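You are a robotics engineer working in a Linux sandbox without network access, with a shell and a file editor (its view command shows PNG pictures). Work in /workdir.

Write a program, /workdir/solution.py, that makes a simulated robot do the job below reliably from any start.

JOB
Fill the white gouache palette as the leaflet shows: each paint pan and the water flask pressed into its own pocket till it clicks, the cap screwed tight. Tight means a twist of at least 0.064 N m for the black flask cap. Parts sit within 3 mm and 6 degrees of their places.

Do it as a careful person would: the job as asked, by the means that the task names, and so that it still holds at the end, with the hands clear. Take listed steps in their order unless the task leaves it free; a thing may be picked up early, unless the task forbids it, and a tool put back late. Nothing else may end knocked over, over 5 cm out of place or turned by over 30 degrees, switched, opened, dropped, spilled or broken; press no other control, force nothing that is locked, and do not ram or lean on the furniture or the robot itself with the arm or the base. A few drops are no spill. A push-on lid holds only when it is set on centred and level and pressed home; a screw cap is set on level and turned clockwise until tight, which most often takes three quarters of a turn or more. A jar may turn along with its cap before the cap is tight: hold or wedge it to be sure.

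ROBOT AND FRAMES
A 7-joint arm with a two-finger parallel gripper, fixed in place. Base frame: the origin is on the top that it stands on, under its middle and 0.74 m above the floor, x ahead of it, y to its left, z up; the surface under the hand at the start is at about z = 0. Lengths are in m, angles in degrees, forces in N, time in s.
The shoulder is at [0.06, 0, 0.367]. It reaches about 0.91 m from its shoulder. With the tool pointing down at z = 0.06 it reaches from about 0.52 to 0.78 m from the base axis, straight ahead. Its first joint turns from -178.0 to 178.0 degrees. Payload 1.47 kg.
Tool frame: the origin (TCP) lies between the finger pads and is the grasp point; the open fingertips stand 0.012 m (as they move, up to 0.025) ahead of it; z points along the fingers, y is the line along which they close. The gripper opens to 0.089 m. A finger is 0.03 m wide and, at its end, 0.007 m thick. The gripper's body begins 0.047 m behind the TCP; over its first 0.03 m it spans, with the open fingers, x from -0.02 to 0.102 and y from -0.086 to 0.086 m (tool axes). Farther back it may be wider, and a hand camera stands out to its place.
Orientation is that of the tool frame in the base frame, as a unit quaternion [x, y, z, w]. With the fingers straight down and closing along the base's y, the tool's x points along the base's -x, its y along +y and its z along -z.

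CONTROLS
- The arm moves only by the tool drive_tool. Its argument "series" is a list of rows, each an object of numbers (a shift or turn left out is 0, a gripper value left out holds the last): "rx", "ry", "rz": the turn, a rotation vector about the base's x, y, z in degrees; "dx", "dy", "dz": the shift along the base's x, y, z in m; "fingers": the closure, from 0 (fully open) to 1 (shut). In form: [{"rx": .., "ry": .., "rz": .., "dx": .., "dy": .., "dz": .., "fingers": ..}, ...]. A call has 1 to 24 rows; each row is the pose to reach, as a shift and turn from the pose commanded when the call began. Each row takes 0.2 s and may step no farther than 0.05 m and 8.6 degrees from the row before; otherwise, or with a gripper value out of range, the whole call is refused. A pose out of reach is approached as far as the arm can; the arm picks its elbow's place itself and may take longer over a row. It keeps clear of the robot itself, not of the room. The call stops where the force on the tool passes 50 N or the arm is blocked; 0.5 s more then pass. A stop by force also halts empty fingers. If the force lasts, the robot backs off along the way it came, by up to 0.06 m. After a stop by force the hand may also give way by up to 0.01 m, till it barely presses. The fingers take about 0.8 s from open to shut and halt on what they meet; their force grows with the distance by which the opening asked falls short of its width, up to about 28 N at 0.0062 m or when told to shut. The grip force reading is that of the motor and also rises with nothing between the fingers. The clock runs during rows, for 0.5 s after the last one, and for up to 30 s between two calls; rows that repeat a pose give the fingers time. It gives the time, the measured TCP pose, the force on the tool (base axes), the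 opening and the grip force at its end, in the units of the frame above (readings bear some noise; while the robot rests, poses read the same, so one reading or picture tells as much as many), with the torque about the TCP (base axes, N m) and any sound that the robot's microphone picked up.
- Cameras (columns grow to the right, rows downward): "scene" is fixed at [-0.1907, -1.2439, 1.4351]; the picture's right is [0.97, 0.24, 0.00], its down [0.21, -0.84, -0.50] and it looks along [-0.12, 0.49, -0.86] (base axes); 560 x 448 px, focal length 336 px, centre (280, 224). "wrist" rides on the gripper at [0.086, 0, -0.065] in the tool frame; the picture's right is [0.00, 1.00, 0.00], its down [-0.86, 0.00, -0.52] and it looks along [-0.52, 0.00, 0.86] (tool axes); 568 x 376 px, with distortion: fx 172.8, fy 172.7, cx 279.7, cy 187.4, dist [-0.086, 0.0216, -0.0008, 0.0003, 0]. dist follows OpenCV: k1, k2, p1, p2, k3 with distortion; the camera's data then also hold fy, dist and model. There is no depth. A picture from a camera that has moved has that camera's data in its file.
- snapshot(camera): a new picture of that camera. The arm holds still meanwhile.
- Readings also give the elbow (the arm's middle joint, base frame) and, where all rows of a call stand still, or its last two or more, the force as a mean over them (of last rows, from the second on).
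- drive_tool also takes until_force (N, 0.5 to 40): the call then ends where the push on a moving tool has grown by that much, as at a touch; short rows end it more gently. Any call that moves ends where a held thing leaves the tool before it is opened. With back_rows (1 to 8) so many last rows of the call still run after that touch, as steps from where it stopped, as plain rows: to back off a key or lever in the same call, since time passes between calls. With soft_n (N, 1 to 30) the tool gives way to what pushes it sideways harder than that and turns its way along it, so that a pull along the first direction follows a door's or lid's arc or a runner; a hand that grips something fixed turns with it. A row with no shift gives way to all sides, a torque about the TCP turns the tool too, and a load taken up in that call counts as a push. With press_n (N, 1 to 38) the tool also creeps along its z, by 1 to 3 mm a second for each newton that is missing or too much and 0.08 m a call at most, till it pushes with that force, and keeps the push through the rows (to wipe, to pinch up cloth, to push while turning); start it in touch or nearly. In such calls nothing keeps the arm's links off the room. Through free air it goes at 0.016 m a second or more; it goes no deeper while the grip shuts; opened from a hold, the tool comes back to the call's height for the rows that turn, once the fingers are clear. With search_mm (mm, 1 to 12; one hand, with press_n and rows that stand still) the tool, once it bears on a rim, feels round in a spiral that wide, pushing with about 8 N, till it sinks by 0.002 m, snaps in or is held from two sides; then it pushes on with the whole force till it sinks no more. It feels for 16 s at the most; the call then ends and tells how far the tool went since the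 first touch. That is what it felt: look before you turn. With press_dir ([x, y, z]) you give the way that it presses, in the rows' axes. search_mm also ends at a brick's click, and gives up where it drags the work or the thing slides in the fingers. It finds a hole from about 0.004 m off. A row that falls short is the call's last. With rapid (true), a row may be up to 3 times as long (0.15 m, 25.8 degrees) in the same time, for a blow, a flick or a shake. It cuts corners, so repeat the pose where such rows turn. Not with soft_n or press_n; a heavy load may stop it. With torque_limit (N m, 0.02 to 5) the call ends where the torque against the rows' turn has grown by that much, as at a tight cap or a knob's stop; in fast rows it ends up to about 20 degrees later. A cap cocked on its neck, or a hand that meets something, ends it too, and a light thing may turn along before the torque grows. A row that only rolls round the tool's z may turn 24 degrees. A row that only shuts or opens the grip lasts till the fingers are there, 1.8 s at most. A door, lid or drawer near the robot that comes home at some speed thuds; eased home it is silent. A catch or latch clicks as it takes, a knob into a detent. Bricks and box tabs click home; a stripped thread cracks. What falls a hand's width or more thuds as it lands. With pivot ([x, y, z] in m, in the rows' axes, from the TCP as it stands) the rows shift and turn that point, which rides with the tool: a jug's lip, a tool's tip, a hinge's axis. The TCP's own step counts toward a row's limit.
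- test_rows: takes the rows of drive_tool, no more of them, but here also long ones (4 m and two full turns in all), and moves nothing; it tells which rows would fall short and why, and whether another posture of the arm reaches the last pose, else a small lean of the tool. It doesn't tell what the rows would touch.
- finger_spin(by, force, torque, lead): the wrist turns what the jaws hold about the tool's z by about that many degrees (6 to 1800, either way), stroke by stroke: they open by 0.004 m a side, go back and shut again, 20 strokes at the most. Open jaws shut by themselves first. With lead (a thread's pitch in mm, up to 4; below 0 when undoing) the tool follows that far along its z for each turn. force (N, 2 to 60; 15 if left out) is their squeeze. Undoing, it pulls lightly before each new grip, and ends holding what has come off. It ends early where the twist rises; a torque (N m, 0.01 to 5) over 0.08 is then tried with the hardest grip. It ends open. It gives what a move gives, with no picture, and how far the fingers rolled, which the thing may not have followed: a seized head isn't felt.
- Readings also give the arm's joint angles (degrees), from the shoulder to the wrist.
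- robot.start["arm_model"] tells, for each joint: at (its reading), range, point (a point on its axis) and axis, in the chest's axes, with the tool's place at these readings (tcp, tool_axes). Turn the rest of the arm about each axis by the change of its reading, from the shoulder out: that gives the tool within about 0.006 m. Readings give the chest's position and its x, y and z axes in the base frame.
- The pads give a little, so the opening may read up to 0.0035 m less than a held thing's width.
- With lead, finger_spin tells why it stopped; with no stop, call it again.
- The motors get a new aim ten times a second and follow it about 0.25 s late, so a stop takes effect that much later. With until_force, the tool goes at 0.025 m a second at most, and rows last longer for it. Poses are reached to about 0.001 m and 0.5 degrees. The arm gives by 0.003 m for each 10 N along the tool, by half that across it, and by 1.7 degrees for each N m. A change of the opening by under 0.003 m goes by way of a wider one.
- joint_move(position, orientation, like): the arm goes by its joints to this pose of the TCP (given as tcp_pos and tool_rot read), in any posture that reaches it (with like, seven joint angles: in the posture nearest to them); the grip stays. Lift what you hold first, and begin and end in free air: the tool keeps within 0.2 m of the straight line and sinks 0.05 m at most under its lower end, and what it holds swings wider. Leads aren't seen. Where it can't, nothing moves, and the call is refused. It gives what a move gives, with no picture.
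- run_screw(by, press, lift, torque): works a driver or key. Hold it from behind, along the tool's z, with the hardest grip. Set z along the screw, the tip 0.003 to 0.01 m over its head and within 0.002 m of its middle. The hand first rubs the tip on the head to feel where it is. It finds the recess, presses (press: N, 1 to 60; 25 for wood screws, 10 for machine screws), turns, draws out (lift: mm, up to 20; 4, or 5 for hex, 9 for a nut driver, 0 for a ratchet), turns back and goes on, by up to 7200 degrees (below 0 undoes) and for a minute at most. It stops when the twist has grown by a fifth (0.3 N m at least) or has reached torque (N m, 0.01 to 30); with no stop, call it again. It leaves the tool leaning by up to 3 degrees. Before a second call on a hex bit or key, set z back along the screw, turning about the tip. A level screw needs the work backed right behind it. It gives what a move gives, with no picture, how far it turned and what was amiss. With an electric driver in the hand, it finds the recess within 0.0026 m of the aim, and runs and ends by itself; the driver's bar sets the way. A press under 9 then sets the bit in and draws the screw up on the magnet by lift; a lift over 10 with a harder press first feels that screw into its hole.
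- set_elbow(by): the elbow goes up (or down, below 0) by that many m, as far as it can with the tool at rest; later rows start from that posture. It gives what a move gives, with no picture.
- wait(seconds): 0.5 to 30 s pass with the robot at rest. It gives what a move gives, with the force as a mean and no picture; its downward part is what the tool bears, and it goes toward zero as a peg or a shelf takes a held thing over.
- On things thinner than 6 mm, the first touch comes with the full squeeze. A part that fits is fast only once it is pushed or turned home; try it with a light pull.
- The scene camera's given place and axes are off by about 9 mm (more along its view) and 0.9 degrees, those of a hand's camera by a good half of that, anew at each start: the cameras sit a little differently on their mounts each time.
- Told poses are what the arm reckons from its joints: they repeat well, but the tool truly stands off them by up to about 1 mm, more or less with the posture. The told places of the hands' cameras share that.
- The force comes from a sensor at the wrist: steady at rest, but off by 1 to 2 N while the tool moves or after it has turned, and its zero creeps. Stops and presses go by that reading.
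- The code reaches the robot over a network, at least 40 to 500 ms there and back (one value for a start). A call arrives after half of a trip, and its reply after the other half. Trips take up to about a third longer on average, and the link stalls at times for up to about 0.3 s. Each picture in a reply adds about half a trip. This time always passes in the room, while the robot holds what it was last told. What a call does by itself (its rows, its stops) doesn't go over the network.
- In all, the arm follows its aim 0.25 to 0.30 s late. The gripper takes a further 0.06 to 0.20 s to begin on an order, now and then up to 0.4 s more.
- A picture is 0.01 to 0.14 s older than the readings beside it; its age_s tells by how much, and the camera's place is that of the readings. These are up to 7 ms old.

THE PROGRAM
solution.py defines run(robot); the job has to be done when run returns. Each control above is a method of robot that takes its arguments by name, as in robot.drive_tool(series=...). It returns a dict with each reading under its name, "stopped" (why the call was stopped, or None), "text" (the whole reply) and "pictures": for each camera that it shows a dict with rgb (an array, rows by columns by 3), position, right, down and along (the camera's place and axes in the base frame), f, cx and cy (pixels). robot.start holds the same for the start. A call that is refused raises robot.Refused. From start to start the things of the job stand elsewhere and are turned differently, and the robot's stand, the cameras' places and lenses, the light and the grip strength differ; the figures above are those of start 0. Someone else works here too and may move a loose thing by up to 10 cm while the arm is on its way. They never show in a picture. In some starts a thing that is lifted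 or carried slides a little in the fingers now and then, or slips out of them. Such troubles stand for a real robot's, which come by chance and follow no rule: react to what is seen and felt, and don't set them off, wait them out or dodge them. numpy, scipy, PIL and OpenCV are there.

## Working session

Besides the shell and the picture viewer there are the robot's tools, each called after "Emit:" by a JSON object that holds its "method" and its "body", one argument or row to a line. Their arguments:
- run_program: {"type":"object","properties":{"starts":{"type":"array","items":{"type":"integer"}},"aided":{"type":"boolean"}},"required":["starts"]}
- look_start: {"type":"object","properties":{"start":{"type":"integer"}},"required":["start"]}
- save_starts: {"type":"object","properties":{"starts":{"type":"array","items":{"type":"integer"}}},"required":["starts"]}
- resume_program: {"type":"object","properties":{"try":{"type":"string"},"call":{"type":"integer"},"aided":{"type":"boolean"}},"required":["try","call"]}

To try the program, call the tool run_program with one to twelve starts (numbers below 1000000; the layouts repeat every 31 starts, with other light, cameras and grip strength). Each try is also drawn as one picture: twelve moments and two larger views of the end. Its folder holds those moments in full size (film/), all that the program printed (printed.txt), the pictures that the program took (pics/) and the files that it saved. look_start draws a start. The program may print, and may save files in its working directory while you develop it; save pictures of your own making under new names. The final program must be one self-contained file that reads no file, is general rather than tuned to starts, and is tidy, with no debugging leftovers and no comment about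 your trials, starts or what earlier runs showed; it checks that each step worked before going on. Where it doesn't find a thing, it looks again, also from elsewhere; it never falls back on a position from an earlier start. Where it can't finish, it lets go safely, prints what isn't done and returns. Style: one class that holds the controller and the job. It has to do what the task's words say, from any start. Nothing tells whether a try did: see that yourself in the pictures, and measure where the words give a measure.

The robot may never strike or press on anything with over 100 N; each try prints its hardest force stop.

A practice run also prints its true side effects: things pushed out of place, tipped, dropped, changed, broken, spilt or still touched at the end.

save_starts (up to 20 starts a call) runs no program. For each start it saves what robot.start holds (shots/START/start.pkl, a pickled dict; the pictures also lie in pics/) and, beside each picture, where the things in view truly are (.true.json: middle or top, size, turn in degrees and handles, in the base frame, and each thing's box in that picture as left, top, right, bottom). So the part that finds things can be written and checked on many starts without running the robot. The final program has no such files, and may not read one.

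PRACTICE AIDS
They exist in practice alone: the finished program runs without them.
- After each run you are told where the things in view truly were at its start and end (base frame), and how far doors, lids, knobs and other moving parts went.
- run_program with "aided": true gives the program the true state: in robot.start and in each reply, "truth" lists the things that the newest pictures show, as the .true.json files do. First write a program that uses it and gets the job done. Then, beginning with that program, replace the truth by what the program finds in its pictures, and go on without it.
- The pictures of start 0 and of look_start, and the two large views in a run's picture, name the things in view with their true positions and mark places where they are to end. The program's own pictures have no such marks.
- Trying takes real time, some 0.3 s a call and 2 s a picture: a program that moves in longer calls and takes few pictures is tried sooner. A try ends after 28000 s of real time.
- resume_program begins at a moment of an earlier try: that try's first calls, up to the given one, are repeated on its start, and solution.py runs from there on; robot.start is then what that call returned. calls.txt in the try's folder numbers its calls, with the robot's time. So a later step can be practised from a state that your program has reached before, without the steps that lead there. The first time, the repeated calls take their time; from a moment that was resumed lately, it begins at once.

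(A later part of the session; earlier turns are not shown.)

```bash
cd /workdir && cat src/20_arm.py src/30_cam.py
```

```text
    # ------------------------------------------------------------------ arm

    def command(self, control, **arguments):
        """Call a control and keep its readings."""
        reply = getattr(self.robot, control)(**arguments)
        self.take_readings(reply)
        return reply

    def take_readings(self, reply):
        self.reply = reply
        self.tool = shift(*reply["tcp_pos"])
        self.tool[:3, :3] = Rotation.from_quat(reply["tool_rot"]).as_matrix()
        self.sounds += str(reply.get("heard") or "").replace(",", " ").split()

    def rows(self, path):
        keys = ("dx", "dy", "dz", "rx", "ry", "rz")
        steps = (np.r_[pose[:3, 3] - self.tool[:3, 3], rotation_between(self.tool, pose)] for pose in path)
        return [dict(zip(keys, map(float, step))) for step in steps]

    def drive(self, path, **options):
        """Drive through closely spaced poses. Tells whether that went without a stop."""
        while path:
            rows = self.rows(path[:20])
            goal, path = path[:20][-1], path[20:]
            reply = self.command("drive_tool", series=rows, **options)
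            if reply["stopped"] or distance(goal[:3, 3], self.tool[:3, 3]) > 0.004:
                return False
        return True

    def straight(self, start, goal, step=0.04):
        way, spin = goal[:3, 3] - start[:3, 3], rotation_between(start, goal)
        count = int(max(np.linalg.norm(way) / step, np.linalg.norm(spin) / 7.0)) + 1
        return [placed(turn(*spin * share) @ start, start[:3, 3] + way * share)
                for share in np.arange(1, count + 1) / count]

    def slide(self, goal, step=0.04, **options):
        return self.drive(self.straight(self.tool, goal, step), **options)

    def swing(self, start, goal, extra_yaw):
        """Poses on an arc round the shoulder, with the hand turning by extra_yaw beyond the short way."""
        ends = []
        for pose in (start, goal):
            x, y, z = pose[:3, 3] - SHOULDER
            lean, yaw = lean_and_yaw(pose)
            ends.append(np.r_[np.hypot(x, y), np.arctan2(y, x), z, yaw, lean])
        change = ends[1] - ends[0]
        change[3] = wrap(change[3]) + extra_yaw
        length = np.linalg.norm([change[0], change[1] * max(ends[0][0], ends[1][0]), change[2]])
        count = int(max(length / 0.04, (abs(change[3]) + np.linalg.norm(change[4:])) / 7.5)) + 1
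        path = []
        for share in np.arange(1, count + 1) / count:
            radius, bearing, z, yaw, *lean = ends[0] + change * share
            position = SHOULDER + [radius * np.cos(bearing), radius * np.sin(bearing), z]
            path.append(placed(turn(*lean) @ pointing_down(yaw), position))
        return path

    def posture(self, tool):
        """The arm's posture for a tool pose, with the elbow up."""
        axis = tool[:3, 2]
        outward = unit((tool[:3, 3] - SHOULDER) * [1, 1, 0])
        aside = unit(outward - axis * (outward @ axis))
        for _ in range(3):
            wrist = tool[:3, 3] - WRIST_BACK * axis - WRIST_ASIDE * aside
            way = wrist - SHOULDER
            stretch = np.linalg.norm(way)
            cosine = (stretch ** 2 + FOREARM ** 2 - UPPER_ARM ** 2) / (2 * stretch * FOREARM)
            pitch = np.arcsin(way[2] / stretch) - np.arccos(min(cosine, 1.0)) - FOREARM_KINK
            forearm = unit(way * [1, 1, 0]) * np.cos(pitch) + UP * np.sin(pitch)
            aside = unit(forearm - axis * (forearm @ axis))
            aside = aside if aside @ outward + aside[2] > 0 else -aside
        roll = np.degrees(np.arctan2(-aside @ tool[:3, 1], aside @ tool[:3, 0]))
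        bend = np.degrees(np.arctan2(forearm @ aside, forearm @ axis))
        return SimpleNamespace(wrist=wrist, stretch=stretch, roll=roll, bend=bend)

    def strain(self, tool):
        """A cost that is zero for an easy posture and passes one near the arm's limits."""
        arm = self.posture(tool)
        return (max(0.0, (arm.stretch - 0.615) / 0.025) ** 3 + max(0.0, (0.20 - arm.stretch) / 0.06) ** 2
                + max(0.0, (abs(arm.roll) - 140.0) / 35.0) ** 2 + max(0.0, (25.0 - arm.bend) / 30.0))

    def hand_spheres(self, opening):
        """The hand as rows of x, y, z and radius in the tool frame."""
        tip, pad = fingertip_reach(opening), opening / 2
        finger = [(x, pad + y, tip - back, 0.0) for x in np.linspace(-0.015, 0.015, 5)
                  for back, thick in ((0, 0.007), (0.006, 0.007), (0.013, 0.007), (0.02, 0.011), (0.035, 0.011))
                  for y in (0.0, thick)]
        for x in (-0.006, 0.006):
            finger += [(x, pad + 0.014, tip - 0.046, 0.012), (x, pad + 0.026, tip - 0.061, 0.017),
                       (x, pad / 2 + 0.032, tip / 2 - 0.076, 0.018), (x, 0.035, -0.09, 0.025)]
        finger += [(0.0, 0.02, -0.068, 0.025), (0.084, 0.012, -0.068, 0.024), (0.055, 0.0, -0.09, 0.025)]
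        finger += [(0.0, 0.0, -back, 0.052) for back in (0.115, 0.16, 0.205, WRIST_BACK)]
        return np.vstack([finger, np.array(finger) * [1, -1, 1, 1]])

    def obstacles(self, skip=None):
        """All that the hand has to keep clear of, but for the part named, as stacked rounded boxes."""
        boxes = [(shift(z=-0.5), np.array([3.0, 3.0, 0.5]), 0.0),
                 block(np.eye(4), (0.0, 0.045), (0.14, 0.185), 0.11)] + self.clutter
        if self.palette is not None:
            boxes += [block(self.palette, (0, 0), BOARD_HALF, BOARD_TOP),
                      block(self.palette, (0, 0), PLATE_HALF, PLATE_TOP)]
            boxes += [block(self.palette, (0, 0), half, CLEATS_TOP) for half in CLEATS_HALF]
            boxes += [block(self.palette, wall.at, wall.half, wall.top) for wall in (PAN_FRAME, FLASK_FRAME)]
            boxes.append((self.leaflet @ turn(x=LEAFLET_SLOPE) @ shift(y=0.165, z=-0.1),
                          np.array([0.215, 0.165, 0.1]), 0.0))
        for name, part in self.parts.items():
            if name != skip and part.fitted:
                boxes.append((part.pose, HALF[name], 0.0))
            elif name != skip:
                boxes.append((part.pose, np.zeros(3), float(np.linalg.norm(HALF[name]))))
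        poses, halves, roundings = map(np.array, zip(*boxes))
        return poses[:, :3, :3], poses[:, None, :3, 3], halves[:, None], roundings[:, None]

    def clearance(self, tool, spheres, obstacles):
        """The smallest gap between spheres that ride on the tool and the obstacles."""
        axes, middles, halves, roundings = obstacles
        beyond = np.abs((apply(tool, spheres[:, :3]) - middles) @ axes) - halves
        gaps = np.linalg.norm(np.maximum(beyond, 0.0), axis=2) + np.minimum(beyond.max(axis=2), 0.0)
        return float((gaps - roundings - spheres[:, 3]).min())

    def moving_spheres(self):
        """The hand as it is now, with the part that it holds."""
        spheres = self.hand_spheres(self.reply["gripper_width"])
        if self.held:
            outline = np.array(list(itertools.product((-1, 0, 1), repeat=3))) * HALF[self.held.name]
            spheres = np.vstack([spheres, np.c_[apply(self.held.grip, outline), np.zeros(27)]])
        return spheres

    def in_reach(self, path):
        sample = path[::-1][::len(path) // 24 + 1][::-1]
        try:
            return "fall short" not in self.robot.test_rows(series=self.rows(sample))["text"]
        except self.robot.Refused:
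            return False

    def route(self, goal, then=()):
        """The lowest clear path (up, across, down) to goal from where the poses in `then` can be reached."""
        spheres, obstacles = self.moving_spheres(), self.obstacles()
        roll = self.reply["joint angles"][6]

        def widest_roll(extra_yaw):
            poses = [self.tool] + self.swing(self.tool, goal, extra_yaw)[::-3][::-1]
            rolls = np.unwrap([roll] + [self.posture(pose).roll for pose in poses], period=360.0)
            return np.abs(rolls[len(rolls) // 2:]).max() + 0.01 * abs(extra_yaw)

        lowest = max(self.tool[2, 3], goal[2, 3])
        for extra_yaw in sorted((0.0, -360.0, 360.0), key=widest_roll)[:2]:
            for height in lowest + np.array([0.0, 0.015, 0.03, 0.05, 0.08, 0.12, 0.17, 0.23]):
                above = [placed(pose, [*pose[:2, 3], height]) for pose in (self.tool, goal)]
                across = self.swing(*above, extra_yaw)
                checks = [mid for a, b in zip(above[:1] + across, across) for mid in self.straight(a, b, 0.015)]
                if any(self.clearance(pose, spheres, obstacles) < 0.010 for pose in checks):
                    continue
                path = self.straight(self.tool, above[0]) + across + self.straight(above[1], goal)
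                if self.in_reach(path + list(then)):
                    return path
                if height > lowest + 0.1 or not self.in_reach(self.straight(self.tool, above[0]) + across[:3]):
                    break
        return None

    def travel(self, goals):
        """Go to the first of the (pose, poses to follow) that there is a route to, and return its index."""
        for index, (goal, then) in enumerate(itertools.islice(goals, 12)):
            path = self.route(goal, then)
            if path:
                self.require(self.drive(path), "the arm was stopped on its way")
                return index
        raise RuntimeError("there is no clear way for the arm")

    def set_opening(self, opening):
        self.command("drive_tool", series=[{"fingers": float(np.clip(1 - opening / FULL_OPENING, 0, 1))}])

    # ------------------------------------------------------------------ camera

    def told_camera(self, picture):
        camera = shift(*picture["position"])
        axes = np.array([picture["right"], picture["down"], picture["along"]]).T
        camera[:3, :3] = Rotation.from_matrix(axes).as_matrix()
        return camera

    def as_view(self, picture, on_hand=True):
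        camera = self.told_camera(picture)
        view = SimpleNamespace(rgb=picture["rgb"].astype(np.float32), told=camera, tool=self.tool,
                               focal=np.array([picture["f"], picture.get("fy", picture["f"])]),
                               centre=np.array([picture["cx"], picture["cy"]]), dist=picture.get("dist", np.zeros(5)))
        fingertips = self.project(view, apply(self.tool, [0.016, 0.0, 0.026]))[1]
        view.last_row = fingertips - 4.0 if on_hand else len(view.rgb) - 1
        return view

    def shoot(self):
        return self.as_view(self.robot.snapshot(camera="wrist")["pictures"]["wrist"])

    def eye(self, view):
        """Where the camera stood."""
        return (view.told @ self.mount_error)[:3, 3]

    def project(self, view, points, mount_error=None):
        """Pixel positions of points; those behind or far beside the camera land outside the picture."""
        camera = view.told @ (self.mount_error if mount_error is None else mount_error)
        local = apply(inverse(camera), points)
        x, y = np.moveaxis(np.clip(local[..., :2] / np.maximum(local[..., 2:], 1e-6), -3.0, 3.0), -1, 0)
        k1, k2, p1, p2, k3 = view.dist
        r2 = x * x + y * y
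        gain = 1 + r2 * (k1 + r2 * (k2 + r2 * k3))
        bent = (x * gain + 2 * p1 * x * y + p2 * (r2 + 2 * x * x), y * gain + 2 * p2 * x * y + p1 * (r2 + 2 * y * y))
        return np.stack(bent, axis=-1) * view.focal + view.centre

    def in_sight(self, view, pixels, margin=2.0):
        """Which pixels lie in the picture and above the fingers."""
        x, y = pixels[..., 0], pixels[..., 1]
        return (x > margin) & (x < view.rgb.shape[1] - 1 - margin) & (y > margin) & (y < view.last_row - margin)

    def top_view(self, view, frame, half, cell):
        """The picture laid out on a frame's xy plane (columns along x, rows along y), and where it is valid."""
        x, y = (np.arange(-round(h / cell), round(h / cell) + 1) * cell for h in half)
        pixels = self.project(view, apply(frame, np.stack([*np.meshgrid(x, y), np.zeros((len(y), len(x)))], -1)))
        image = cv2.remap(view.rgb, pixels.astype(np.float32), None, cv2.INTER_LINEAR, borderMode=cv2.BORDER_REPLICATE)
        return image, self.in_sight(view, pixels)

    def look_at(self, target, height, cost=lambda tool, eye: 0.0):
        """Take a picture of a point from about that height above it, with the hand pointing down."""
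        spheres, obstacles = self.moving_spheres(), self.obstacles()
        options = []
        for yaw, ahead, aside, rise in itertools.product(range(0, 360, 15), (0.1, 0.4), (-0.8, -0.4, 0, 0.4, 0.8),
                                                         (1.0, 1.3)):
            tool = pointing_down(yaw)
            eye = target + apply(tool, [ahead, aside, -1.0]) * height * rise
            tool = placed(tool, eye - apply(tool, self.mount[:3, 3]))
            effort = distance(tool[:3, 3], self.tool[:3, 3]) + angle_between(tool[:3, 0], self.tool[:3, 0]) / 400
            options.append((cost(tool, eye) + effort + 2 * aside ** 4 + 2 * (rise - 1), tool))
        options.sort(key=lambda option: option[0])
        easy = []
        for value, tool in options:
            if len(easy) > 40:
                break
            if self.clearance(tool, spheres, obstacles) > 0.012 and self.strain(tool) < 1.0:
                easy.append((value + self.strain(tool) + abs(self.posture(tool).roll - self.reply["joint angles"][6]) / 800, tool))
        easy.sort(key=lambda option: option[0])
        self.travel((tool, ()) for _, tool in easy)
        return self.shoot()
```

```bash
cd /workdir && cat src/40_palette.py dev/collect.py dev/base.py dev/cam.py dev/mont.py dev/pp.sh survey.py
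```

```text
    # ------------------------------------------------------------------ palette

    def palette_pattern(self, cell):
        """The palette's brightness as seen from above, with a strip of the board round it."""
        x, y = np.meshgrid(*(np.arange(-round(h / cell), round(h / cell) + 1) * cell for h in (0.15, 0.08)))
        layers = [((0, 0), half, 0.6) for half in CLEATS_HALF] + [((0, 0), PLATE_HALF, 1.0)]
        layers += [(wall.at, np.add(wall.half, 0.001), 0.2) for wall in (PAN_FRAME, FLASK_FRAME)]
        layers += [(pocket.at, np.subtract(pocket.half, 0.001), 0.9) for pocket in POCKETS.values()]
        pattern = np.full(x.shape, 0.4)
        for at, half, brightness in layers:
            cover = (np.clip((half[0] - abs(x - at[0])) / cell + 0.5, 0, 1)
                     * np.clip((half[1] - abs(y - at[1])) / cell + 0.5, 0, 1))
            pattern += cover * (brightness - pattern)
        return cv2.GaussianBlur(pattern.astype(np.float32), (0, 0), 0.7)

    def match_palette(self, view, around, reach, yaws, cell):
        """The palette pose within reach of a frame that best explains a picture, and its correlation."""
        image, valid = self.top_view(view, around @ shift(z=0.022), (reach + 0.17,) * 2, cell)
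        grey = image.mean(axis=2)
        grey[~valid] = np.median(grey[valid]) if valid.any() else 0.0
        pattern, middle = self.palette_pattern(cell), (len(grey) - 1) / 2
        best = (-1.0, around)
        for yaw in yaws:
            turned = cv2.warpAffine(grey, cv2.getRotationMatrix2D((middle, middle), float(yaw), 1.0), grey.shape,
                                    borderMode=cv2.BORDER_REPLICATE)
            _, score, _, corner = cv2.minMaxLoc(cv2.matchTemplate(turned, pattern, cv2.TM_CCOEFF_NORMED))
            if score > best[0]:
                offset = (np.add(corner, (np.array(pattern.shape[::-1]) - 1) / 2) - middle) * cell
                best = (score, around @ turn(z=yaw) @ shift(*offset))
        return best

    def palette_edges(self, eye):
        """Points on the palette's bright-to-dark outlines as seen from eye (palette frame).

        Returns the points, the directions along the outlines and the directions to their bright sides.
        """
        outlines = [(pocket, -1, 0.4) for name, pocket in POCKETS.items() if name not in self.seated]
        outlines += [(PAN_FRAME, 1, 0.9), (FLASK_FRAME, 1, 0.8)]
        outlines += [(SimpleNamespace(at=(0, 0), half=PLATE_HALF, top=PLATE_TOP), -1, 0.9)]
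        edges = []
        for (outline, facing, span), axis, side in itertools.product(outlines, (0, 1), (-1, 1)):
            along, bright = np.eye(3)[1 - axis], np.eye(3)[axis] * side * facing
            middle = np.r_[outline.at, 0.0] + np.eye(3)[axis] * side * outline.half[axis]
            wall_is_seen = (eye - middle) @ bright > 0
            if outline.top == PLATE_TOP and not wall_is_seen:
                continue
            middle[2] = PLATE_TOP if wall_is_seen else outline.top
            length = outline.half[1 - axis] * span
            edges += [(middle + along * step, along, bright)
                      for step in np.linspace(-length, length, int(length / 0.004) + 2)]
        return np.moveaxis(np.array(edges), 1, 0)

    def measure_edges(self, view, palette, reach):
        """Palette points, with the pixels where their outlines show and the normals of these."""
        points, along, bright = self.palette_edges(apply(inverse(palette), self.eye(view)))
        pixels, ahead, aside = (self.project(view, apply(palette, points + 0.001 * way))
                                for way in (0.0, along, bright))
        normals = (ahead - pixels)[:, ::-1] * [-1, 1]
        normals /= np.linalg.norm(normals, axis=1, keepdims=True) + 1e-9
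        normals *= np.sign(((aside - pixels) * normals).sum(axis=1, keepdims=True))
        steps = np.arange(-reach - 0.75, reach + 0.76, 0.25)
        probes = pixels[:, None] + normals[:, None] * steps[:, None]
        profiles = map_coordinates(view.rgb.mean(axis=2), [probes[..., 1], probes[..., 0]], mode="nearest")
        slopes = profiles[:, 4:] - profiles[:, :-4]
        peak = slopes[:, 1:-1].argmax(axis=1) + 1
        before, top, after = (slopes[np.arange(len(peak)), peak + step] for step in (-1, 0, 1))
        offsets = steps[peak + 2] + 0.125 * (before - after) / np.minimum(before - 2 * top + after, -1e-6)
        good = self.in_sight(view, pixels, reach) & (top > 15.0) & (np.abs(offsets) < reach)
        return points[good], (pixels + normals * offsets[:, None])[good], normals[good]

    def fit_palette(self, views, guesses, calibrate):
        """Fit the palette's pose, and with calibrate the camera's mount too, to outlines in the pictures.

        Tells whether enough outline points agree; only then is the result kept.
        """
        def unpack(x):
            palette = guesses[0] @ shift(*x[:2] / 1000) @ turn(z=x[2])
            return palette, shift(*x[4:7] / 1000) @ turn(*x[7:]) if calibrate else self.mount_error

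        def misfit(x):
            palette, error = unpack(x)
            return np.concatenate([((self.project(view, apply(palette, points), error) - pixels) * normals).sum(axis=1)
                                   + x[3] for view, (points, pixels, normals) in zip(views, edges)]
                                  + [np.repeat(x * stiffness[:len(x)], 25)])

        stiffness = np.array([0.01, 0.01, 0.01, 0.1, 0.08, 0.08, 0.08, 0.6, 0.6, 0.6])

        edges = [self.measure_edges(view, guess, 3.0) for view, guess in zip(views, guesses)]
        solution = least_squares(misfit, np.zeros(10 if calibrate else 4), loss="soft_l1", f_scale=1.0).x
        solution = least_squares(misfit, solution, loss="cauchy", f_scale=0.4).x
        agreeing = np.abs(misfit(solution)[:-25 * len(solution)]) < 0.7
        self.note("palette fit", solution.round(2), agreeing.sum(), agreeing.mean().round(2))
        if agreeing.sum() < 30 * len(views) or agreeing.mean() < 0.55:
            return False
        self.palette, self.mount_error = unpack(solution)
        return True

    def find_palette(self):
        """Look from high up where the scene camera suggests the palette, then all round, until it shows."""
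        scene = self.as_view(self.robot.start["pictures"]["scene"], on_hand=False)
        places = [self.match_palette(scene, shift(x=0.4), 0.55, range(0, 360, 5), 0.005)[1][:3, 3]]
        places += [apply(turn(z=bearing), [0.5, 0.0, 0.0]) for bearing in (0, -30, 30, -60, 60)]
        self.require(self.slide(placed(self.tool, [*self.tool[:2, 3], 0.35])), "the arm cannot rise")
        for place in places:
            view = self.look_at(place, 0.41)
            _, palette = self.match_palette(view, shift(*place), 0.4, range(0, 360, 5), 0.005)
            score, palette = self.match_palette(view, palette, 0.02, np.r_[-5:6, 175:186], 0.002)
            self.note("palette match", round(score, 2), palette[:2, 3].round(3), palette[:2, 0].round(2))
            if score > 0.7:
                self.palette, self.leaflet = palette, palette @ shift(y=0.15)
                self.views = [view]
                if self.calibrate():
                    return
        raise RuntimeError("the palette was not found")

    def calibrate(self):
        """Look at the palette from all round, to learn both its pose and how the camera sits on the hand."""
        views, guesses = [], []
        first = 120.0 if self.reply["joint angles"][6] > 0 else -120.0
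        middle = apply(self.palette, [0.0, -0.01, PLATE_TOP])
        for roll, side in zip(np.linspace(first, -first, 4), (1, -1, 1, -1)):
            view = self.look_at(middle, 0.18, lambda tool, eye: abs(wrap(self.posture(tool).roll - roll)) / 60
                                + 10 * abs((eye - middle) @ tool[:3, 1] - 0.07 * side))
            score, guess = self.match_palette(view, self.palette, 0.03, np.arange(-3, 3.1, 0.5), 0.0015)
            self.note("palette match", round(score, 2))
            if score > 0.6:
                views.append(view)
                guesses.append(guess)
        self.views += views
        return (len(views) > 2 and self.fit_palette(views, guesses, True)
                and self.fit_palette(views, [self.palette] * len(views), True))

import pickle,time
class Dev(PaletteFiller):
    shots=None
    def shoot(self):
        r=self.robot.snapshot(camera='wrist')
        for t in r.get('truth') or []: self.truth[t['name']]=t
        self.shots.append(dict(tag=self.tag,pic=r['pictures']['wrist'],tool=self.tool,truth=r.get('truth'),w=self.reply['gripper_width'],j=self.reply['joint angles']))
        return self.as_view(r['pictures']['wrist'])
NAMES={n:n+' paint pan' for n in PANS}; NAMES.update(flask='water flask',cap='black flask cap')
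def run(robot):
    j=Dev(robot); j.shots=[]; j.truth={}; j.tag='palette'
    try:
        j.find_palette()
        t=j.truth['white gouache palette']; print('palette err',(j.palette[:2,3]-t['centre'][:2]).round(4),round(wrap(np.degrees(np.arctan2(j.palette[1,0],j.palette[0,0]))-t['yaw']),2),'mount',j.mount_error[:3,3].round(4))
        j.tag='survey'
        for u,v in ((0,-0.13),(-0.27,-0.13),(-0.27,0.06),(0,0.06),(0.27,0.06),(0.27,-0.13)):
            try: j.look_at(apply(j.palette,[u,v,0.01]),0.26)
            except RuntimeError as e: print('FAIL survey',u,v,e)
        for n,m in NAMES.items():
            if m in j.truth: j.parts[n]=SimpleNamespace(pose=shift(*j.truth[m]['centre']),fitted=False)
        todo=set(j.parts)
        while todo:
            n=min(todo,key=lambda n: distance(j.parts[n].pose[:3,3],j.tool[:3,3])); todo.remove(n)
            j.tag=n; c=np.array(j.truth[NAMES[n]]['centre'])
            try:
                v=j.look_at(c,0.135); e0=j.eye(v)
                j.look_at(c,0.135,lambda tool,eye: max(0,40-angle_between(eye-c,e0-c))/10)
            except RuntimeError as e: print('FAIL',n,e)
        print('cpu',time.process_time(),'n',len(j.parts))
    finally:
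        pickle.dump(dict(shots=j.shots,palette=j.palette,err=j.mount_error,truth=j.truth,mount=j.mount),open('shots.pkl','wb'))
import numpy as np, cv2, pickle
from scipy.spatial.transform import Rotation as Rot
def rz(d): return Rot.from_euler('z',d,degrees=True).as_matrix()
def rx(d): return Rot.from_euler('x',d,degrees=True).as_matrix()
def ry(d): return Rot.from_euler('y',d,degrees=True).as_matrix()
DOWN=np.diag([-1.,1.,-1.])
class B:
    def __init__(s,robot):
        s.r=robot; s.last=robot.start; s.sync(); s.n=0; s.fing=0.; s.truth={}; s.note(robot.start); s.shots=[]
    def note(s,r):
        for t in (r.get('truth') or []):
            if isinstance(t,dict): s.truth[t['name']]=t
    def sync(s):
        s.p=np.array(s.last['tcp_pos'],float); s.R=Rot.from_quat(s.last['tool_rot']).as_matrix()
    def go(s,p=None,R=None,f=None,step=0.045,hold=0,verbose=False,**kw):
        p=s.p if p is None else np.array(p,float); R=s.R if R is None else R
        d=p-s.p; rv=Rot.from_matrix(R@s.R.T).as_rotvec(degrees=True)
        n=max(1,int(np.ceil(max(np.linalg.norm(d)/step,np.linalg.norm(rv)/8))))
        if f is not None: s.fing=f
        done=0; p0=s.p.copy(); R0=s.R.copy()
        while done<n:
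            m=min(24-hold,n-done)
            rows=[dict(zip(('dx','dy','dz','rx','ry','rz'),map(float,np.r_[d,rv]*(min(i+1,m))/n)),fingers=float(s.fing)) for i in range(m+hold)]
            s.last=s.r.drive_tool(series=rows,**kw); s.note(s.last); done+=m
            s.p=p0+d*done/n; s.R=Rot.from_rotvec(rv*done/n,degrees=True).as_matrix()@R0
            if verbose: print(s.last['text'])
            if s.last['stopped']:
                print('STOP',s.last['stopped']); s.sync(); break
        return s.last
    def snap(s,tag=''):
        r=s.r.snapshot(camera='wrist'); s.note(r)
        s.shots.append(dict(tag=tag,pic=r['pictures']['wrist'],tcp=s.last['tcp_pos'],rot=s.last['tool_rot'],truth=r.get('truth'),w=s.last['gripper_width'],j=s.last.get('joint angles')))
        return r
    def save(s): pickle.dump(s.shots,open('shots.pkl','wb'))
def wrap(a): return (a+180)%360-180
def split(R):
    z=-R[:,2]; ax=np.cross([0,0,1.],z); n=np.linalg.norm(ax)
    t=ax/n*np.arctan2(n,z[2]) if n>1e-9 else np.zeros(3)
    Y=Rot.from_rotvec(-t).as_matrix()@R@DOWN
    return t,np.degrees(np.arctan2(Y[1,0],Y[0,0]))
def azi(p): return np.degrees(np.arctan2(p[1],p[0]))
def wrist_angle(p,R): return wrap(azi(p-0.25*R[:,2])-split(R)[1]+180)
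def fly(s,p,R,f=None):
    p=np.array(p,float)
    t0,y0=split(s.R); t1,y1=split(R)
    w0=wrist_angle(s.p,s.R); j=s.last['joint angles'][6]; w0=j+wrap(w0-j); w1=wrist_angle(p,R)
    dy=wrap(azi(p-0.25*R[:,2])-azi(s.p-0.25*s.R[:,2]))-(w1-w0)
    n=max(1,int(np.ceil(max(np.linalg.norm(p-s.p)/0.045,np.hypot(abs(dy),np.degrees(np.linalg.norm(t1-t0)))/8.))))
    path=[(s.p+(p-s.p)*a,Rot.from_rotvec(t0+(t1-t0)*a).as_matrix()@rz(y0+dy*a)@DOWN) for a in np.arange(1,n+1)/n]
    if f is not None: s.fing=f
    for i in range(0,n,20):
        rows=[dict(zip(('dx','dy','dz','rx','ry','rz'),map(float,np.r_[q-s.p,Rot.from_matrix(Q@s.R.T).as_rotvec(degrees=True)])),fingers=float(s.fing)) for q,Q in path[i:i+20]]
        s.last=s.r.drive_tool(series=rows); s.p,s.R=path[i:i+20][-1]
        if s.last['stopped']: print('STOP',s.last['stopped']); s.sync(); return False
    e=np.linalg.norm(s.p-s.last['tcp_pos'])
    if e>0.003: print('SHORT',e,s.last['text']); s.sync(); return False
    return True
B.fly=fly
def aim(target,yaw,dist,tilt=0,off=0):
    "tool pose whose camera sees target at dist; tilt>0 turns the camera towards the vertical"
    R=rz(yaw)@DOWN@ry(tilt)
    a=np.radians(31.2-off); d=R@np.array([-np.sin(a),0,np.cos(a)])
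    return np.array(target)-d*dist-R@np.array([0.086,0,-0.065]),R
def show(b,tag):
    r=b.last; print(tag,'p',r['tcp_pos'],'F',r['force'],'T',r['wrist_torque'],'w',r['gripper_width'],r['grip_force'],'stop',r['stopped'],{k:v for k,v in r.items() if k not in ('stopped','text','t','tcp_pos','tool_rot','force','wrist_torque','gripper_width','grip_force','joint angles','elbow','chest position','chest axes','truth','pictures') and 'joints allow' not in k})
def pickyaw(p,ys): return min(ys,key=lambda y: abs(wrist_angle(np.array(p),rz(y)@DOWN)))
import numpy as np, cv2
from scipy.spatial.transform import Rotation as Rot
def camRp(pic):
    R=np.array([pic['right'],pic['down'],pic['along']],float).T
    u,_,vt=np.linalg.svd(R); return u@vt,np.array(pic['position'],float)
def proj(pic,X,corr=None):
    R,p=camRp(pic)
    if corr is not None:
        p=p+R@corr[:3]; R=R@Rot.from_rotvec(corr[3:6]).as_matrix()
    q=(np.asarray(X,float)-p)@R
    x=q[...,0]/q[...,2]; y=q[...,1]/q[...,2]
    k1,k2,p1,p2,k3=pic.get('dist',np.zeros(5)); r2=x*x+y*y; g=1+r2*(k1+r2*(k2+r2*k3))
    xd=x*g+2*p1*x*y+p2*(r2+2*x*x); yd=y*g+p1*(r2+2*y*y)+2*p2*x*y
    return np.stack([pic['f']*xd+pic['cx'],pic.get('fy',pic['f'])*yd+pic['cy']],-1)
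def ortho(pic,c,P,ur,vr,z,res,corr=None):
    u=np.arange(ur[0],ur[1],res); v=np.arange(vr[1],vr[0],-res)
    U,V=np.meshgrid(u,v); X=np.stack([U,V,U*0+z],-1)@P.T+c
    m=proj(pic,X,corr).astype(np.float32)
    return cv2.remap(pic['rgb'],m[...,0],m[...,1],cv2.INTER_CUBIC)
import sys,pickle,numpy as np,cv2
def mont(ims,cols,scale=1,out='v.png'):
    ims=[cv2.resize(i,None,fx=scale,fy=scale,interpolation=cv2.INTER_CUBIC) for i in ims]
    while len(ims)%cols: ims.append(ims[0]*0)
    cv2.imwrite(out,np.vstack([np.hstack(ims[i:i+cols]) for i in range(0,len(ims),cols)])[:,:,::-1])
sed "s/: the force on the tool changed by as much as was asked; the commanded pose now lies on the row's line, as far along as the tool got//g; s/'stopped in row [0-9]*': \"the force[^\"]*\"//; /^STOP stopped in row [0-9]*$/d" $1
import json,pickle,glob,numpy as np
for s in range(31):
    try: d=pickle.load(open(f'shots/{s}/start.pkl','rb'))
    except: continue
    T={}
    for c in ('scene','wrist'):
        for t in json.load(open(f'shots/{s}/pics/000_{c}.true.json'))['things']: T[t['name']]=t
    p=T.get('white gouache palette') or T.get('gouache work board') or dict(centre=[0,0,0],yaw=0,size=None); a=np.radians(p['yaw']); R=np.array([[np.cos(a),np.sin(a)],[-np.sin(a),np.cos(a)]])
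    print(s,'tcp',d['tcp_pos'],d['tool_rot'],'pal',p['centre'],p['yaw'],p['size'])
    o=[]
    for n,t in T.items():
        if 'palette' in n: continue
        q=R@(np.array(t['centre'][:2])-p['centre'][:2])
        o.append(f"{n.replace(' paint pan','').replace('gouache ','')[:7]}({q[0]*1e3:.0f},{q[1]*1e3:.0f},{t['centre'][2]*1e3:.0f},y{(t.get('yaw',0)-p['yaw']+180)%360-180:.0f}{',T%d'%t['tilt'] if t.get('tilt') else ''})")
    print('    ',' '.join(o))
```

```bash
cd /workdir && python survey.py; cat runs/010_start12/printed.txt | head -50; cat runs/010_start12/calls.txt | head -120
```

```text
0 tcp [0.2953, -0.2793, 0.34] [0.0, 1.0, 0.0, 0.0] pal [0.33, -0.46, 0.02] -90.0 [0.25, 0.11, 0.021]
     yellow(-307,-9,16,y-175) orange(196,2,16,y148) red(-157,-44,16,y70) blue(-276,75,16,y-149) green(250,-91,16,y104) brown(-351,-51,7,y101) water f(105,-98,35,y86) black f(195,-92,17,y-104) work bo(0,0,8,y0) set lea(-41,246,133,y1)
1 tcp [0.2287, 0.3415, 0.2598] [-0.001, 1.0, -0.001, 0.0] pal [0.26, 0.33, 0.02] 0.0 [0.25, 0.11, 0.021]
     yellow(-174,-16,16,y-109) orange(365,-74,7,y-53) red(3,139,7,y76) blue(-100,-129,15,y-32,T31) green(359,64,7,y115) brown(-158,77,16,y-114) water f(274,-51,35,y151) black f(70,135,13,y-87,T23) work bo(0,0,8,y0) set lea(0,262,133,y0)
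2 tcp [0.5255, -0.0964, 0.2613] [-0.001, 1.0, 0.0, 0.0] pal [0.523, -0.057, 0.02] -45.0 [0.25, 0.11, 0.021]
     yellow(-43,-97,16,y34) orange(351,55,7,y23) blue(-270,8,16,y-12) green(151,117,16,y156) brown(-5,93,16,y-145) water f(324,-129,31,y156,T23) black f(247,19,17,y9) work bo(0,0,8,y0) set lea(-49,255,133,y0)
3 tcp [0.2993, 0.2098, 0.2814] [0.0, 1.0, 0.0, -0.001] pal [0.488, -0.092, 0.02] -45.0 [0.25, 0.11, 0.021]
     yellow(-196,-39,16,y41) orange(240,146,7,y23) red(-214,117,16,y-112) blue(-338,120,7,y124) green(193,105,16,y-59) brown(-10,119,16,y-173) water f(-80,-202,26,y42) black f(87,120,17,y48) teal t-(-514,148,36,y45) sample (-511,140,30,y0) set lea(0,262,133,y0)
4 tcp [0.3171, -0.2576, 0.2755] [0.0, 1.0, 0.0, 0.0] pal [0.523, -0.127, 0.02] -45.0 [0.25, 0.11, 0.021]
     yellow(-21,-119,16,y-7) orange(233,-44,16,y135) red(-92,99,16,y1) blue(-195,-198,7,y65) green(255,114,16,y71) brown(114,-152,7,y-165) water f(84,118,35,y-89) black f(259,-116,17,y112) work bo(0,0,8,y0)
5 tcp [0.4464, -0.1245, 0.3393] [-0.001, 1.0, 0.0, 0.001] pal [0.523, -0.057, 0.02] -45.0 [0.25, 0.11, 0.021]
     yellow(-1,-85,16,y-171) orange(244,74,16,y126) red(-95,107,16,y-122) blue(-201,-150,7,y169) green(179,-151,7,y54) brown(-280,91,16,y154) water f(-9,114,35,y67) black f(114,-136,12,y-171,T21) work bo(0,0,8,y0) set lea(32,252,133,y0)
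6 tcp [0.4025, -0.017, 0.3393] [0.0, 1.0, 0.0, 0.001] pal [0, 0, 0] 0 None
     yellow(717,-193,12,y-136,T19) orange(230,-333,16,y126) red(658,-276,16,y139) blue(732,-248,16,y49) green(152,-431,16,y-91) brown(505,-235,16,y161) water f(271,-420,35,y47) black f(304,-214,17,y136)
7 tcp [0.3093, -0.2848, 0.313] [0.0, 1.0, 0.0, 0.0] pal [0.559, -0.092, 0.02] -45.0 [0.25, 0.11, 0.021]
     yellow(-359,-30,7,y-1) orange(324,-154,7,y-144) red(-126,-147,7,y-85) blue(-315,114,15,y56,T29) green(-13,102,16,y-43) brown(-229,7,16,y-16) water f(108,121,35,y-75) black f(241,28,17,y11) work bo(0,0,8,y0)
8 tcp [0.4467, -0.1883, 0.3011] [0.0, 1.0, 0.0, 0.0] pal [0.453, -0.127, 0.02] -45.0 [0.25, 0.11, 0.021]
     yellow(-298,143,7,y117) orange(49,-152,7,y66) red(-71,-151,7,y152) blue(-241,73,16,y115) green(138,112,16,y24) brown(-138,-149,7,y-180) water f(177,4,35,y56) black f(301,-91,17,y168) work bo(0,0,8,y0) set lea(64,264,133,y0)
9 tcp [0.4415, 0.1119, 0.3015] [0.0, 1.0, 0.001, 0.0] pal [0.523, -0.057, 0.02] -45.0 [0.25, 0.11, 0.021]
     yellow(-262,-57,16,y-20) orange(206,131,14,y8,T29) red(-81,-148,7,y-71) blue(-167,-129,15,y171,T33) green(98,107,16,y-43) brown(-211,119,16,y-174) water f(272,-112,35,y-39) black f(348,-72,8,y-51) set lea(-32,252,133,y0) work bo(0,0,8,y0) teal t-(-514,148,36,y45) sample (-510,141,30,y0)
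10 tcp [0.3238, -0.1546, 0.3117] [0.0, 1.0, 0.0, 0.0] pal [0.474, 0.007, 0.02] -135.0 [0.25, 0.11, 0.021]
     orange(134,98,16,y103) red(-272,-75,16,y-78) blue(-168,-75,16,y-113) green(-112,-154,7,y-125) brown(-251,-2,16,y-115) water f(369,78,15,y-109,T90) black f(258,148,8,y-123) work bo(0,0,8,y0) set lea(-0,262,133,y0) checked(509,161,21,y135)
11 tcp [0.4457, 0.126, 0.2819] [0.0, 1.0, 0.0, 0.001] pal [0.523, -0.057, 0.02] -45.0 [0.25, 0.11, 0.021]
     yellow(-81,118,16,y39) orange(359,-3,7,y-42) red(-356,-50,7,y-153) blue(-211,-151,7,y44) green(64,-92,16,y162) brown(-301,1,16,y6) water f(121,110,35,y74) black f(316,-60,14,y16,T32) set lea(-62,265,133,y1) work bo(0,0,8,y0) teal t-(-514,148,36,y45) sample (-510,141,30,y0)
12 tcp [0.4284, 0.3185, 0.3311] [0.0, 1.0, 0.0, 0.0] pal [0.33, 0.24, 0.02] -90.0 [0.25, 0.11, 0.021]
     yellow(-248,-74,16,y83) orange(117,135,11,y84,T41) red(-289,29,16,y140) blue(-194,-137,11,y85,T30) green(194,114,16,y62) brown(-245,111,16,y-19) water f(303,22,35,y130) black f(87,-115,17,y-37) set lea(0,262,133,y0) work bo(0,0,8,y0)
13 tcp [0.3884, -0.2399, 0.2992] [0.0, 1.0, 0.0, 0.0] pal [0.488, -0.021, 0.02] -45.0 [0.25, 0.11, 0.021]
     yellow(-334,126,7,y110) orange(315,105,15,y62,T29) red(-87,120,16,y-59) blue(-354,-30,7,y-57) green(-1,-95,16,y-127) brown(-257,13,16,y160) water f(202,12,35,y-84) black f(320,-8,13,y-151,T24) work bo(0,0,8,y0)
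14 tcp [0.2297, 0.45, 0.2808] [0.0, 1.0, 0.0, 0.0] pal [0.56, 0.33, 0.02] 0.0 [0.25, 0.11, 0.021]
     yellow(-241,92,16,y-96) orange(-26,143,10,y121,T90) red(-291,-137,12,y18,T20) blue(-300,13,16,y50) green(170,-98,16,y-167) brown(-143,-142,7,y-69) water f(-49,-166,20,y-80,T90) black f(90,113,17,y10) teal t-(-514,148,36,y0) sample (-510,140,30,y0) set lea(-46,266,133,y1) work bo(0,0,8,y0)
15 tcp [0.394, 0.2406, 0.2614] [0.0, 1.0, 0.0, 0.001] pal [0, 0, 0] 0 None
     yellow(494,198,7,y77) orange(707,-287,16,y32) red(620,-8,16,y36) blue(296,-158,7,y-32) green(558,-217,16,y86) brown(331,57,14,y-106,T25) water f(744,-403,35,y125) black f(578,-399,8,y-13) teal t-(335,340,36,y0) sample (332,332,30,y-45)
16 tcp [0.4617, -0.0291, 0.2606] [0.0, 1.0, 0.0, 0.0] pal [0.41, 0.28, 0.02] 0.0 [0.25, 0.11, 0.021]
     yellow(156,104,16,y-21) orange(46,-222,7,y-51) green(352,-129,7,y-176) water f(-35,-124,35,y43) black f(316,-48,14,y60,T33) work bo(0,0,8,y0)
17 tcp [0.2674, -0.274, 0.2944] [-0.001, 1.0, 0.0, 0.0] pal [0.488, -0.021, 0.02] -45.0 [0.25, 0.11, 0.021]
     yellow(-147,93,16,y-92) orange(179,-172,7,y-30) red(-110,-108,16,y-112) blue(-185,37,16,y12) green(337,-112,7,y-158) brown(-229,-88,16,y17) water f(57,-139,32,y126,T19) black f(46,120,17,y-168) work bo(0,0,8,y0)
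18 tcp [0.0429, -0.4068, 0.2799] [-0.001, 1.0, 0.0, 0.0] pal [0.34, -0.33, 0.02] 180.0 [0.25, 0.11, 0.021]
     yellow(-236,-21,16,y86) orange(-38,-91,16,y-65) red(-256,-133,13,y15,T24) blue(-284,114,16,y-172) green(229,103,16,y-145) brown(-249,42,16,y-175) water f(-94,102,35,y49) black f(255,-105,17,y93) checked(509,162,21,y-180) work bo(0,0,8,y0) set lea(-30,253,133,y-3)
19 tcp [0.4284, 0.1254, 0.2727] [0.0, 1.0, 0.0, 0.0] pal [0, 0, 0] 0 None
     yellow(551,-196,16,y35) orange(401,-167,16,y-109) red(699,-181,16,y-153) blue(693,-354,16,y-126) green(515,-136,7,y-51) brown(584,-397,16,y-135) water f(258,-384,35,y2)
20 tcp [0.2187, 0.4093, 0.2929] [0.0, 1.0, 0.001, 0.0] pal [0.33, 0.34, 0.02] -90.0 [0.25, 0.11, 0.021]
     yellow(61,115,16,y-52) orange(110,-150,7,y13) red(-233,40,16,y52) blue(3,120,16,y-27) green(264,112,16,y-76) brown(-2,-89,16,y-7) water f(203,26,35,y-22) black f(48,-178,8,y114) work bo(0,0,8,y0) set lea(15,270,133,y0)
21 tcp [0.2656, -0.3654, 0.3493] [0.0, 1.0, 0.0, 0.0] pal [0, 0, 0] 0 None
     yellow(400,-57,16,y-147) orange(713,-81,16,y-96) red(622,19,16,y83) blue(422,161,16,y-47) green(678,-224,16,y-60) brown(520,116,16,y-128) water f(804,-248,35,y75) black f(642,-419,8,y29)
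22 tcp [0.4185, -0.1976, 0.3266] [0.0, 1.0, 0.0, 0.0] pal [0.33, -0.06, 0.02] -90.0 [0.25, 0.11, 0.021]
     yellow(-317,-77,14,y-122,T25) orange(101,-115,16,y-32) red(-321,86,12,y-30,T23) blue(-42,112,16,y-42) green(348,-106,7,y80) brown(-308,24,16,y-145) water f(283,139,32,y108,T19) black f(317,-154,8,y-121) set lea(-4,252,133,y-2) work bo(0,0,8,y0)
23 tcp [0.4284, -0.1645, 0.3216] [0.001, 1.0, 0.0, 0.0] pal [0.474, 0.078, 0.02] -135.0 [0.25, 0.11, 0.021]
     yellow(-288,137,11,y-106,T43) orange(244,-144,7,y-141) red(-219,-58,16,y-81) blue(-257,-122,16,y-108) green(249,130,14,y-148,T28) brown(-268,-56,16,y-75) water f(49,-160,15,y37,T90) black f(121,-101,17,y-55) set lea(-0,262,133,y0) work bo(0,0,8,y0) checked(509,161,21,y135)
24 tcp [0.4216, 0.3139, 0.2503] [0.0, 1.0, 0.0, 0.0] pal [0, 0, 0] 0 None
     yellow(458,177,16,y-52) orange(830,-152,7,y134) red(333,141,11,y110,T37) blue(457,121,16,y-30) green(613,-346,7,y-129) brown(451,-139,16,y174) water f(648,-32,35,y-9) black f(687,-365,17,y179) teal t-(300,376,36,y0) sample (297,368,30,y-45) set lea(722,111,133,y-48)
25 tcp [0.4516, -0.1009, 0.3212] [-0.001, 1.0, 0.0, 0.0] pal [0.28, -0.31, 0.02] -90.0 [0.25, 0.11, 0.021]
     yellow(76,-95,16,y-12) orange(25,-123,16,y-114) red(-227,73,16,y-105) blue(-70,86,16,y-94) green(282,46,16,y-70) brown(-66,-87,16,y101) water f(358,-85,26,y178) black f(351,-27,8,y-62) set lea(-47,262,133,y0) work bo(0,0,8,y0) teal t-(-514,147,36,y90) sample (-510,140,30,y0)
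26 tcp [0.3371, 0.163, 0.3013] [0.0, 1.0, 0.0, 0.0] pal [0.488, -0.092, 0.02] -45.0 [0.25, 0.11, 0.021]
     orange(212,-27,16,y141) red(-72,-103,16,y58) blue(-161,12,16,y99) green(48,103,16,y-142) brown(-52,-194,7,y154) water f(125,-149,26,y13) black f(290,93,17,y20) teal t-(-514,148,36,y45) sample (-511,140,30,y0) work bo(0,0,8,y0) set lea(38,264,133,y-1)
27 tcp [0.4841, 0.0541, 0.3343] [-0.001, 1.0, 0.0, 0.0] pal [0.559, -0.163, 0.02] -45.0 [0.25, 0.11, 0.021]
     yellow(-309,53,16,y52) orange(147,-119,16,y-12) red(-252,24,16,y119) blue(-177,-155,7,y120) green(315,-102,14,y53,T26) brown(-308,-52,16,y-124) water f(-66,-93,35,y-128) black f(78,-95,17,y112) set lea(-14,245,133,y-2) work bo(0,0,8,y0) teal t-(-514,148,36,y45) sample (-511,140,30,y0)
28 tcp [0.4461, 0.1236, 0.3184] [0.0, 1.0, 0.0, 0.0] pal [0.488, -0.092, 0.02] -45.0 [0.25, 0.11, 0.021]
     yellow(-28,124,16,y101) orange(214,30,16,y127) red(-151,-105,16,y49) blue(-302,-46,16,y76) green(30,-134,13,y167,T23) water f(-31,-153,26,y-64) black f(199,-153,8,y-136) set lea(0,262,133,y0) work bo(0,0,8,y0) teal t-(-514,148,36,y45) sample (-511,140,30,y0)
29 tcp [0.3162, 0.2503, 0.2657] [0.0, 1.0, 0.0, 0.0] pal [0.474, 0.219, 0.02] -135.0 [0.25, 0.11, 0.021]
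     yellow(59,-88,16,y7) orange(282,-42,16,y-5) red(-291,-152,7,y-151) blue(-112,-96,16,y136) green(205,21,16,y130) brown(-190,-153,7,y171) water f(142,-103,35,y119) black f(96,91,17,y-105) work bo(0,0,8,y0) set lea(42,251,133,y-2)
30 tcp [0.3607, -0.2499, 0.333] [0.0, 1.0, 0.0, 0.0] pal [0.39, -0.28, 0.02] -180.0 [0.25, 0.11, 0.021]
     yellow(-348,-143,7,y109) orange(237,-139,12,y-156,T17) red(-239,-98,16,y100) blue(-328,132,7,y20) green(-53,-108,16,y41) brown(-124,-154,7,y-55) water f(204,116,35,y97) black f(-40,112,17,y-31) work bo(0,0,8,y0) set lea(12,262,133,y-1)
[3] palette match 0.91 [0.33  0.235] [-0. -1.]
[6] palette match 0.79
[10] palette match 0.77
[15] palette match 0.9
[18] palette match 0.75
[18] palette fit [-1.71 -0.4  -0.53 -0.15 -0.35 -1.25  0.01 -0.    0.51  0.34] 709 0.99
[18] palette fit [ 0.02 -0.    0.   -0.14 -0.37 -1.29  0.01 -0.02  0.51  0.34] 708 0.99
palette err [-0.0004 -0.0003] -0.02 mount [-0.0004 -0.0013  0.    ]
FAIL blue there is no clear way for the arm
FAIL yellow there is no clear way for the arm
FAIL brown there is no clear way for the arm
FAIL red there is no clear way for the arm
cpu 8.914417767 n 8
1 1.0 s drive_tool
2 1.2 s test_rows
3 3.1 s drive_tool
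4 3.3 s snapshot
5 3.7 s test_rows
6 6.5 s drive_tool
7 6.6 s snapshot
8 7.0 s test_rows
9 10.3 s drive_tool
10 10.6 s snapshot
11 10.9 s test_rows
12 14.6 s drive_tool
13 14.8 s snapshot
14 15.2 s test_rows
15 18.5 s drive_tool
16 18.7 s snapshot
17 19.2 s test_rows
18 21.1 s drive_tool
19 21.3 s snapshot
20 21.6 s test_rows
21 23.9 s drive_tool
22 24.1 s snapshot
23 24.4 s test_rows
24 26.0 s drive_tool
25 26.2 s snapshot
26 26.5 s test_rows
27 29.0 s drive_tool
28 29.2 s snapshot
29 29.5 s test_rows
30 32.2 s drive_tool
31 32.4 s snapshot
32 32.7 s test_rows
33 34.4 s drive_tool
34 34.6 s snapshot
35 35.0 s test_rows
36 37.1 s drive_tool
37 37.3 s snapshot
38 37.6 s test_rows
39 40.6 s drive_tool
40 40.7 s snapshot
41 41.0 s test_rows
42 43.0 s drive_tool
43 43.1 s snapshot
44 43.5 s test_rows
45 46.8 s drive_tool
46 46.9 s snapshot
47 47.2 s test_rows
48 48.5 s drive_tool
49 48.7 s snapshot
50 49.0 s test_rows
51 52.0 s drive_tool
52 52.1 s snapshot
53 52.5 s test_rows
54 54.6 s drive_tool
55 54.8 s snapshot
56 55.1 s test_rows
57 55.3 s test_rows
58 55.5 s test_rows
59 55.7 s test_rows
60 55.9 s test_rows
61 56.1 s test_rows
62 56.3 s test_rows
63 56.4 s test_rows
64 56.6 s test_rows
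65 56.8 s test_rows
66 57.0 s test_rows
67 57.2 s test_rows
68 60.5 s drive_tool
69 60.7 s snapshot
70 61.1 s test_rows
71 61.2 s test_rows
72 61.4 s test_rows
73 61.6 s test_rows
74 61.8 s test_rows
75 62.0 s test_rows
76 62.1 s test_rows
77 62.3 s test_rows
78 62.5 s test_rows
79 62.7 s test_rows
80 62.9 s test_rows
81 63.1 s test_rows
82 63.3 s test_rows
83 63.5 s test_rows
84 63.7 s test_rows
85 63.9 s test_rows
86 64.0 s test_rows
87 64.2 s test_rows
88 64.4 s test_rows
89 64.6 s test_rows
90 64.8 s test_rows
91 65.0 s test_rows
92 65.2 s test_rows
93 65.3 s test_rows
94 65.6 s test_rows
95 65.7 s test_rows
96 65.9 s test_rows
97 66.1 s test_rows
98 66.3 s test_rows
99 66.4 s test_rows
100 66.6 s test_rows
101 66.8 s test_rows
102 67.0 s test_rows
103 67.2 s test_rows
104 67.3 s test_rows
105 67.5 s test_rows
106 67.8 s test_rows
107 68.0 s test_rows
108 68.2 s test_rows
109 68.4 s test_rows
110 68.6 s test_rows
111 68.8 s test_rows
112 68.9 s test_rows
113 69.1 s test_rows
114 69.3 s test_rows
115 69.5 s test_rows
116 69.7 s test_rows
117 69.9 s test_rows
118 70.1 s test_rows
119 70.2 s test_rows
120 70.4 s test_rows
```

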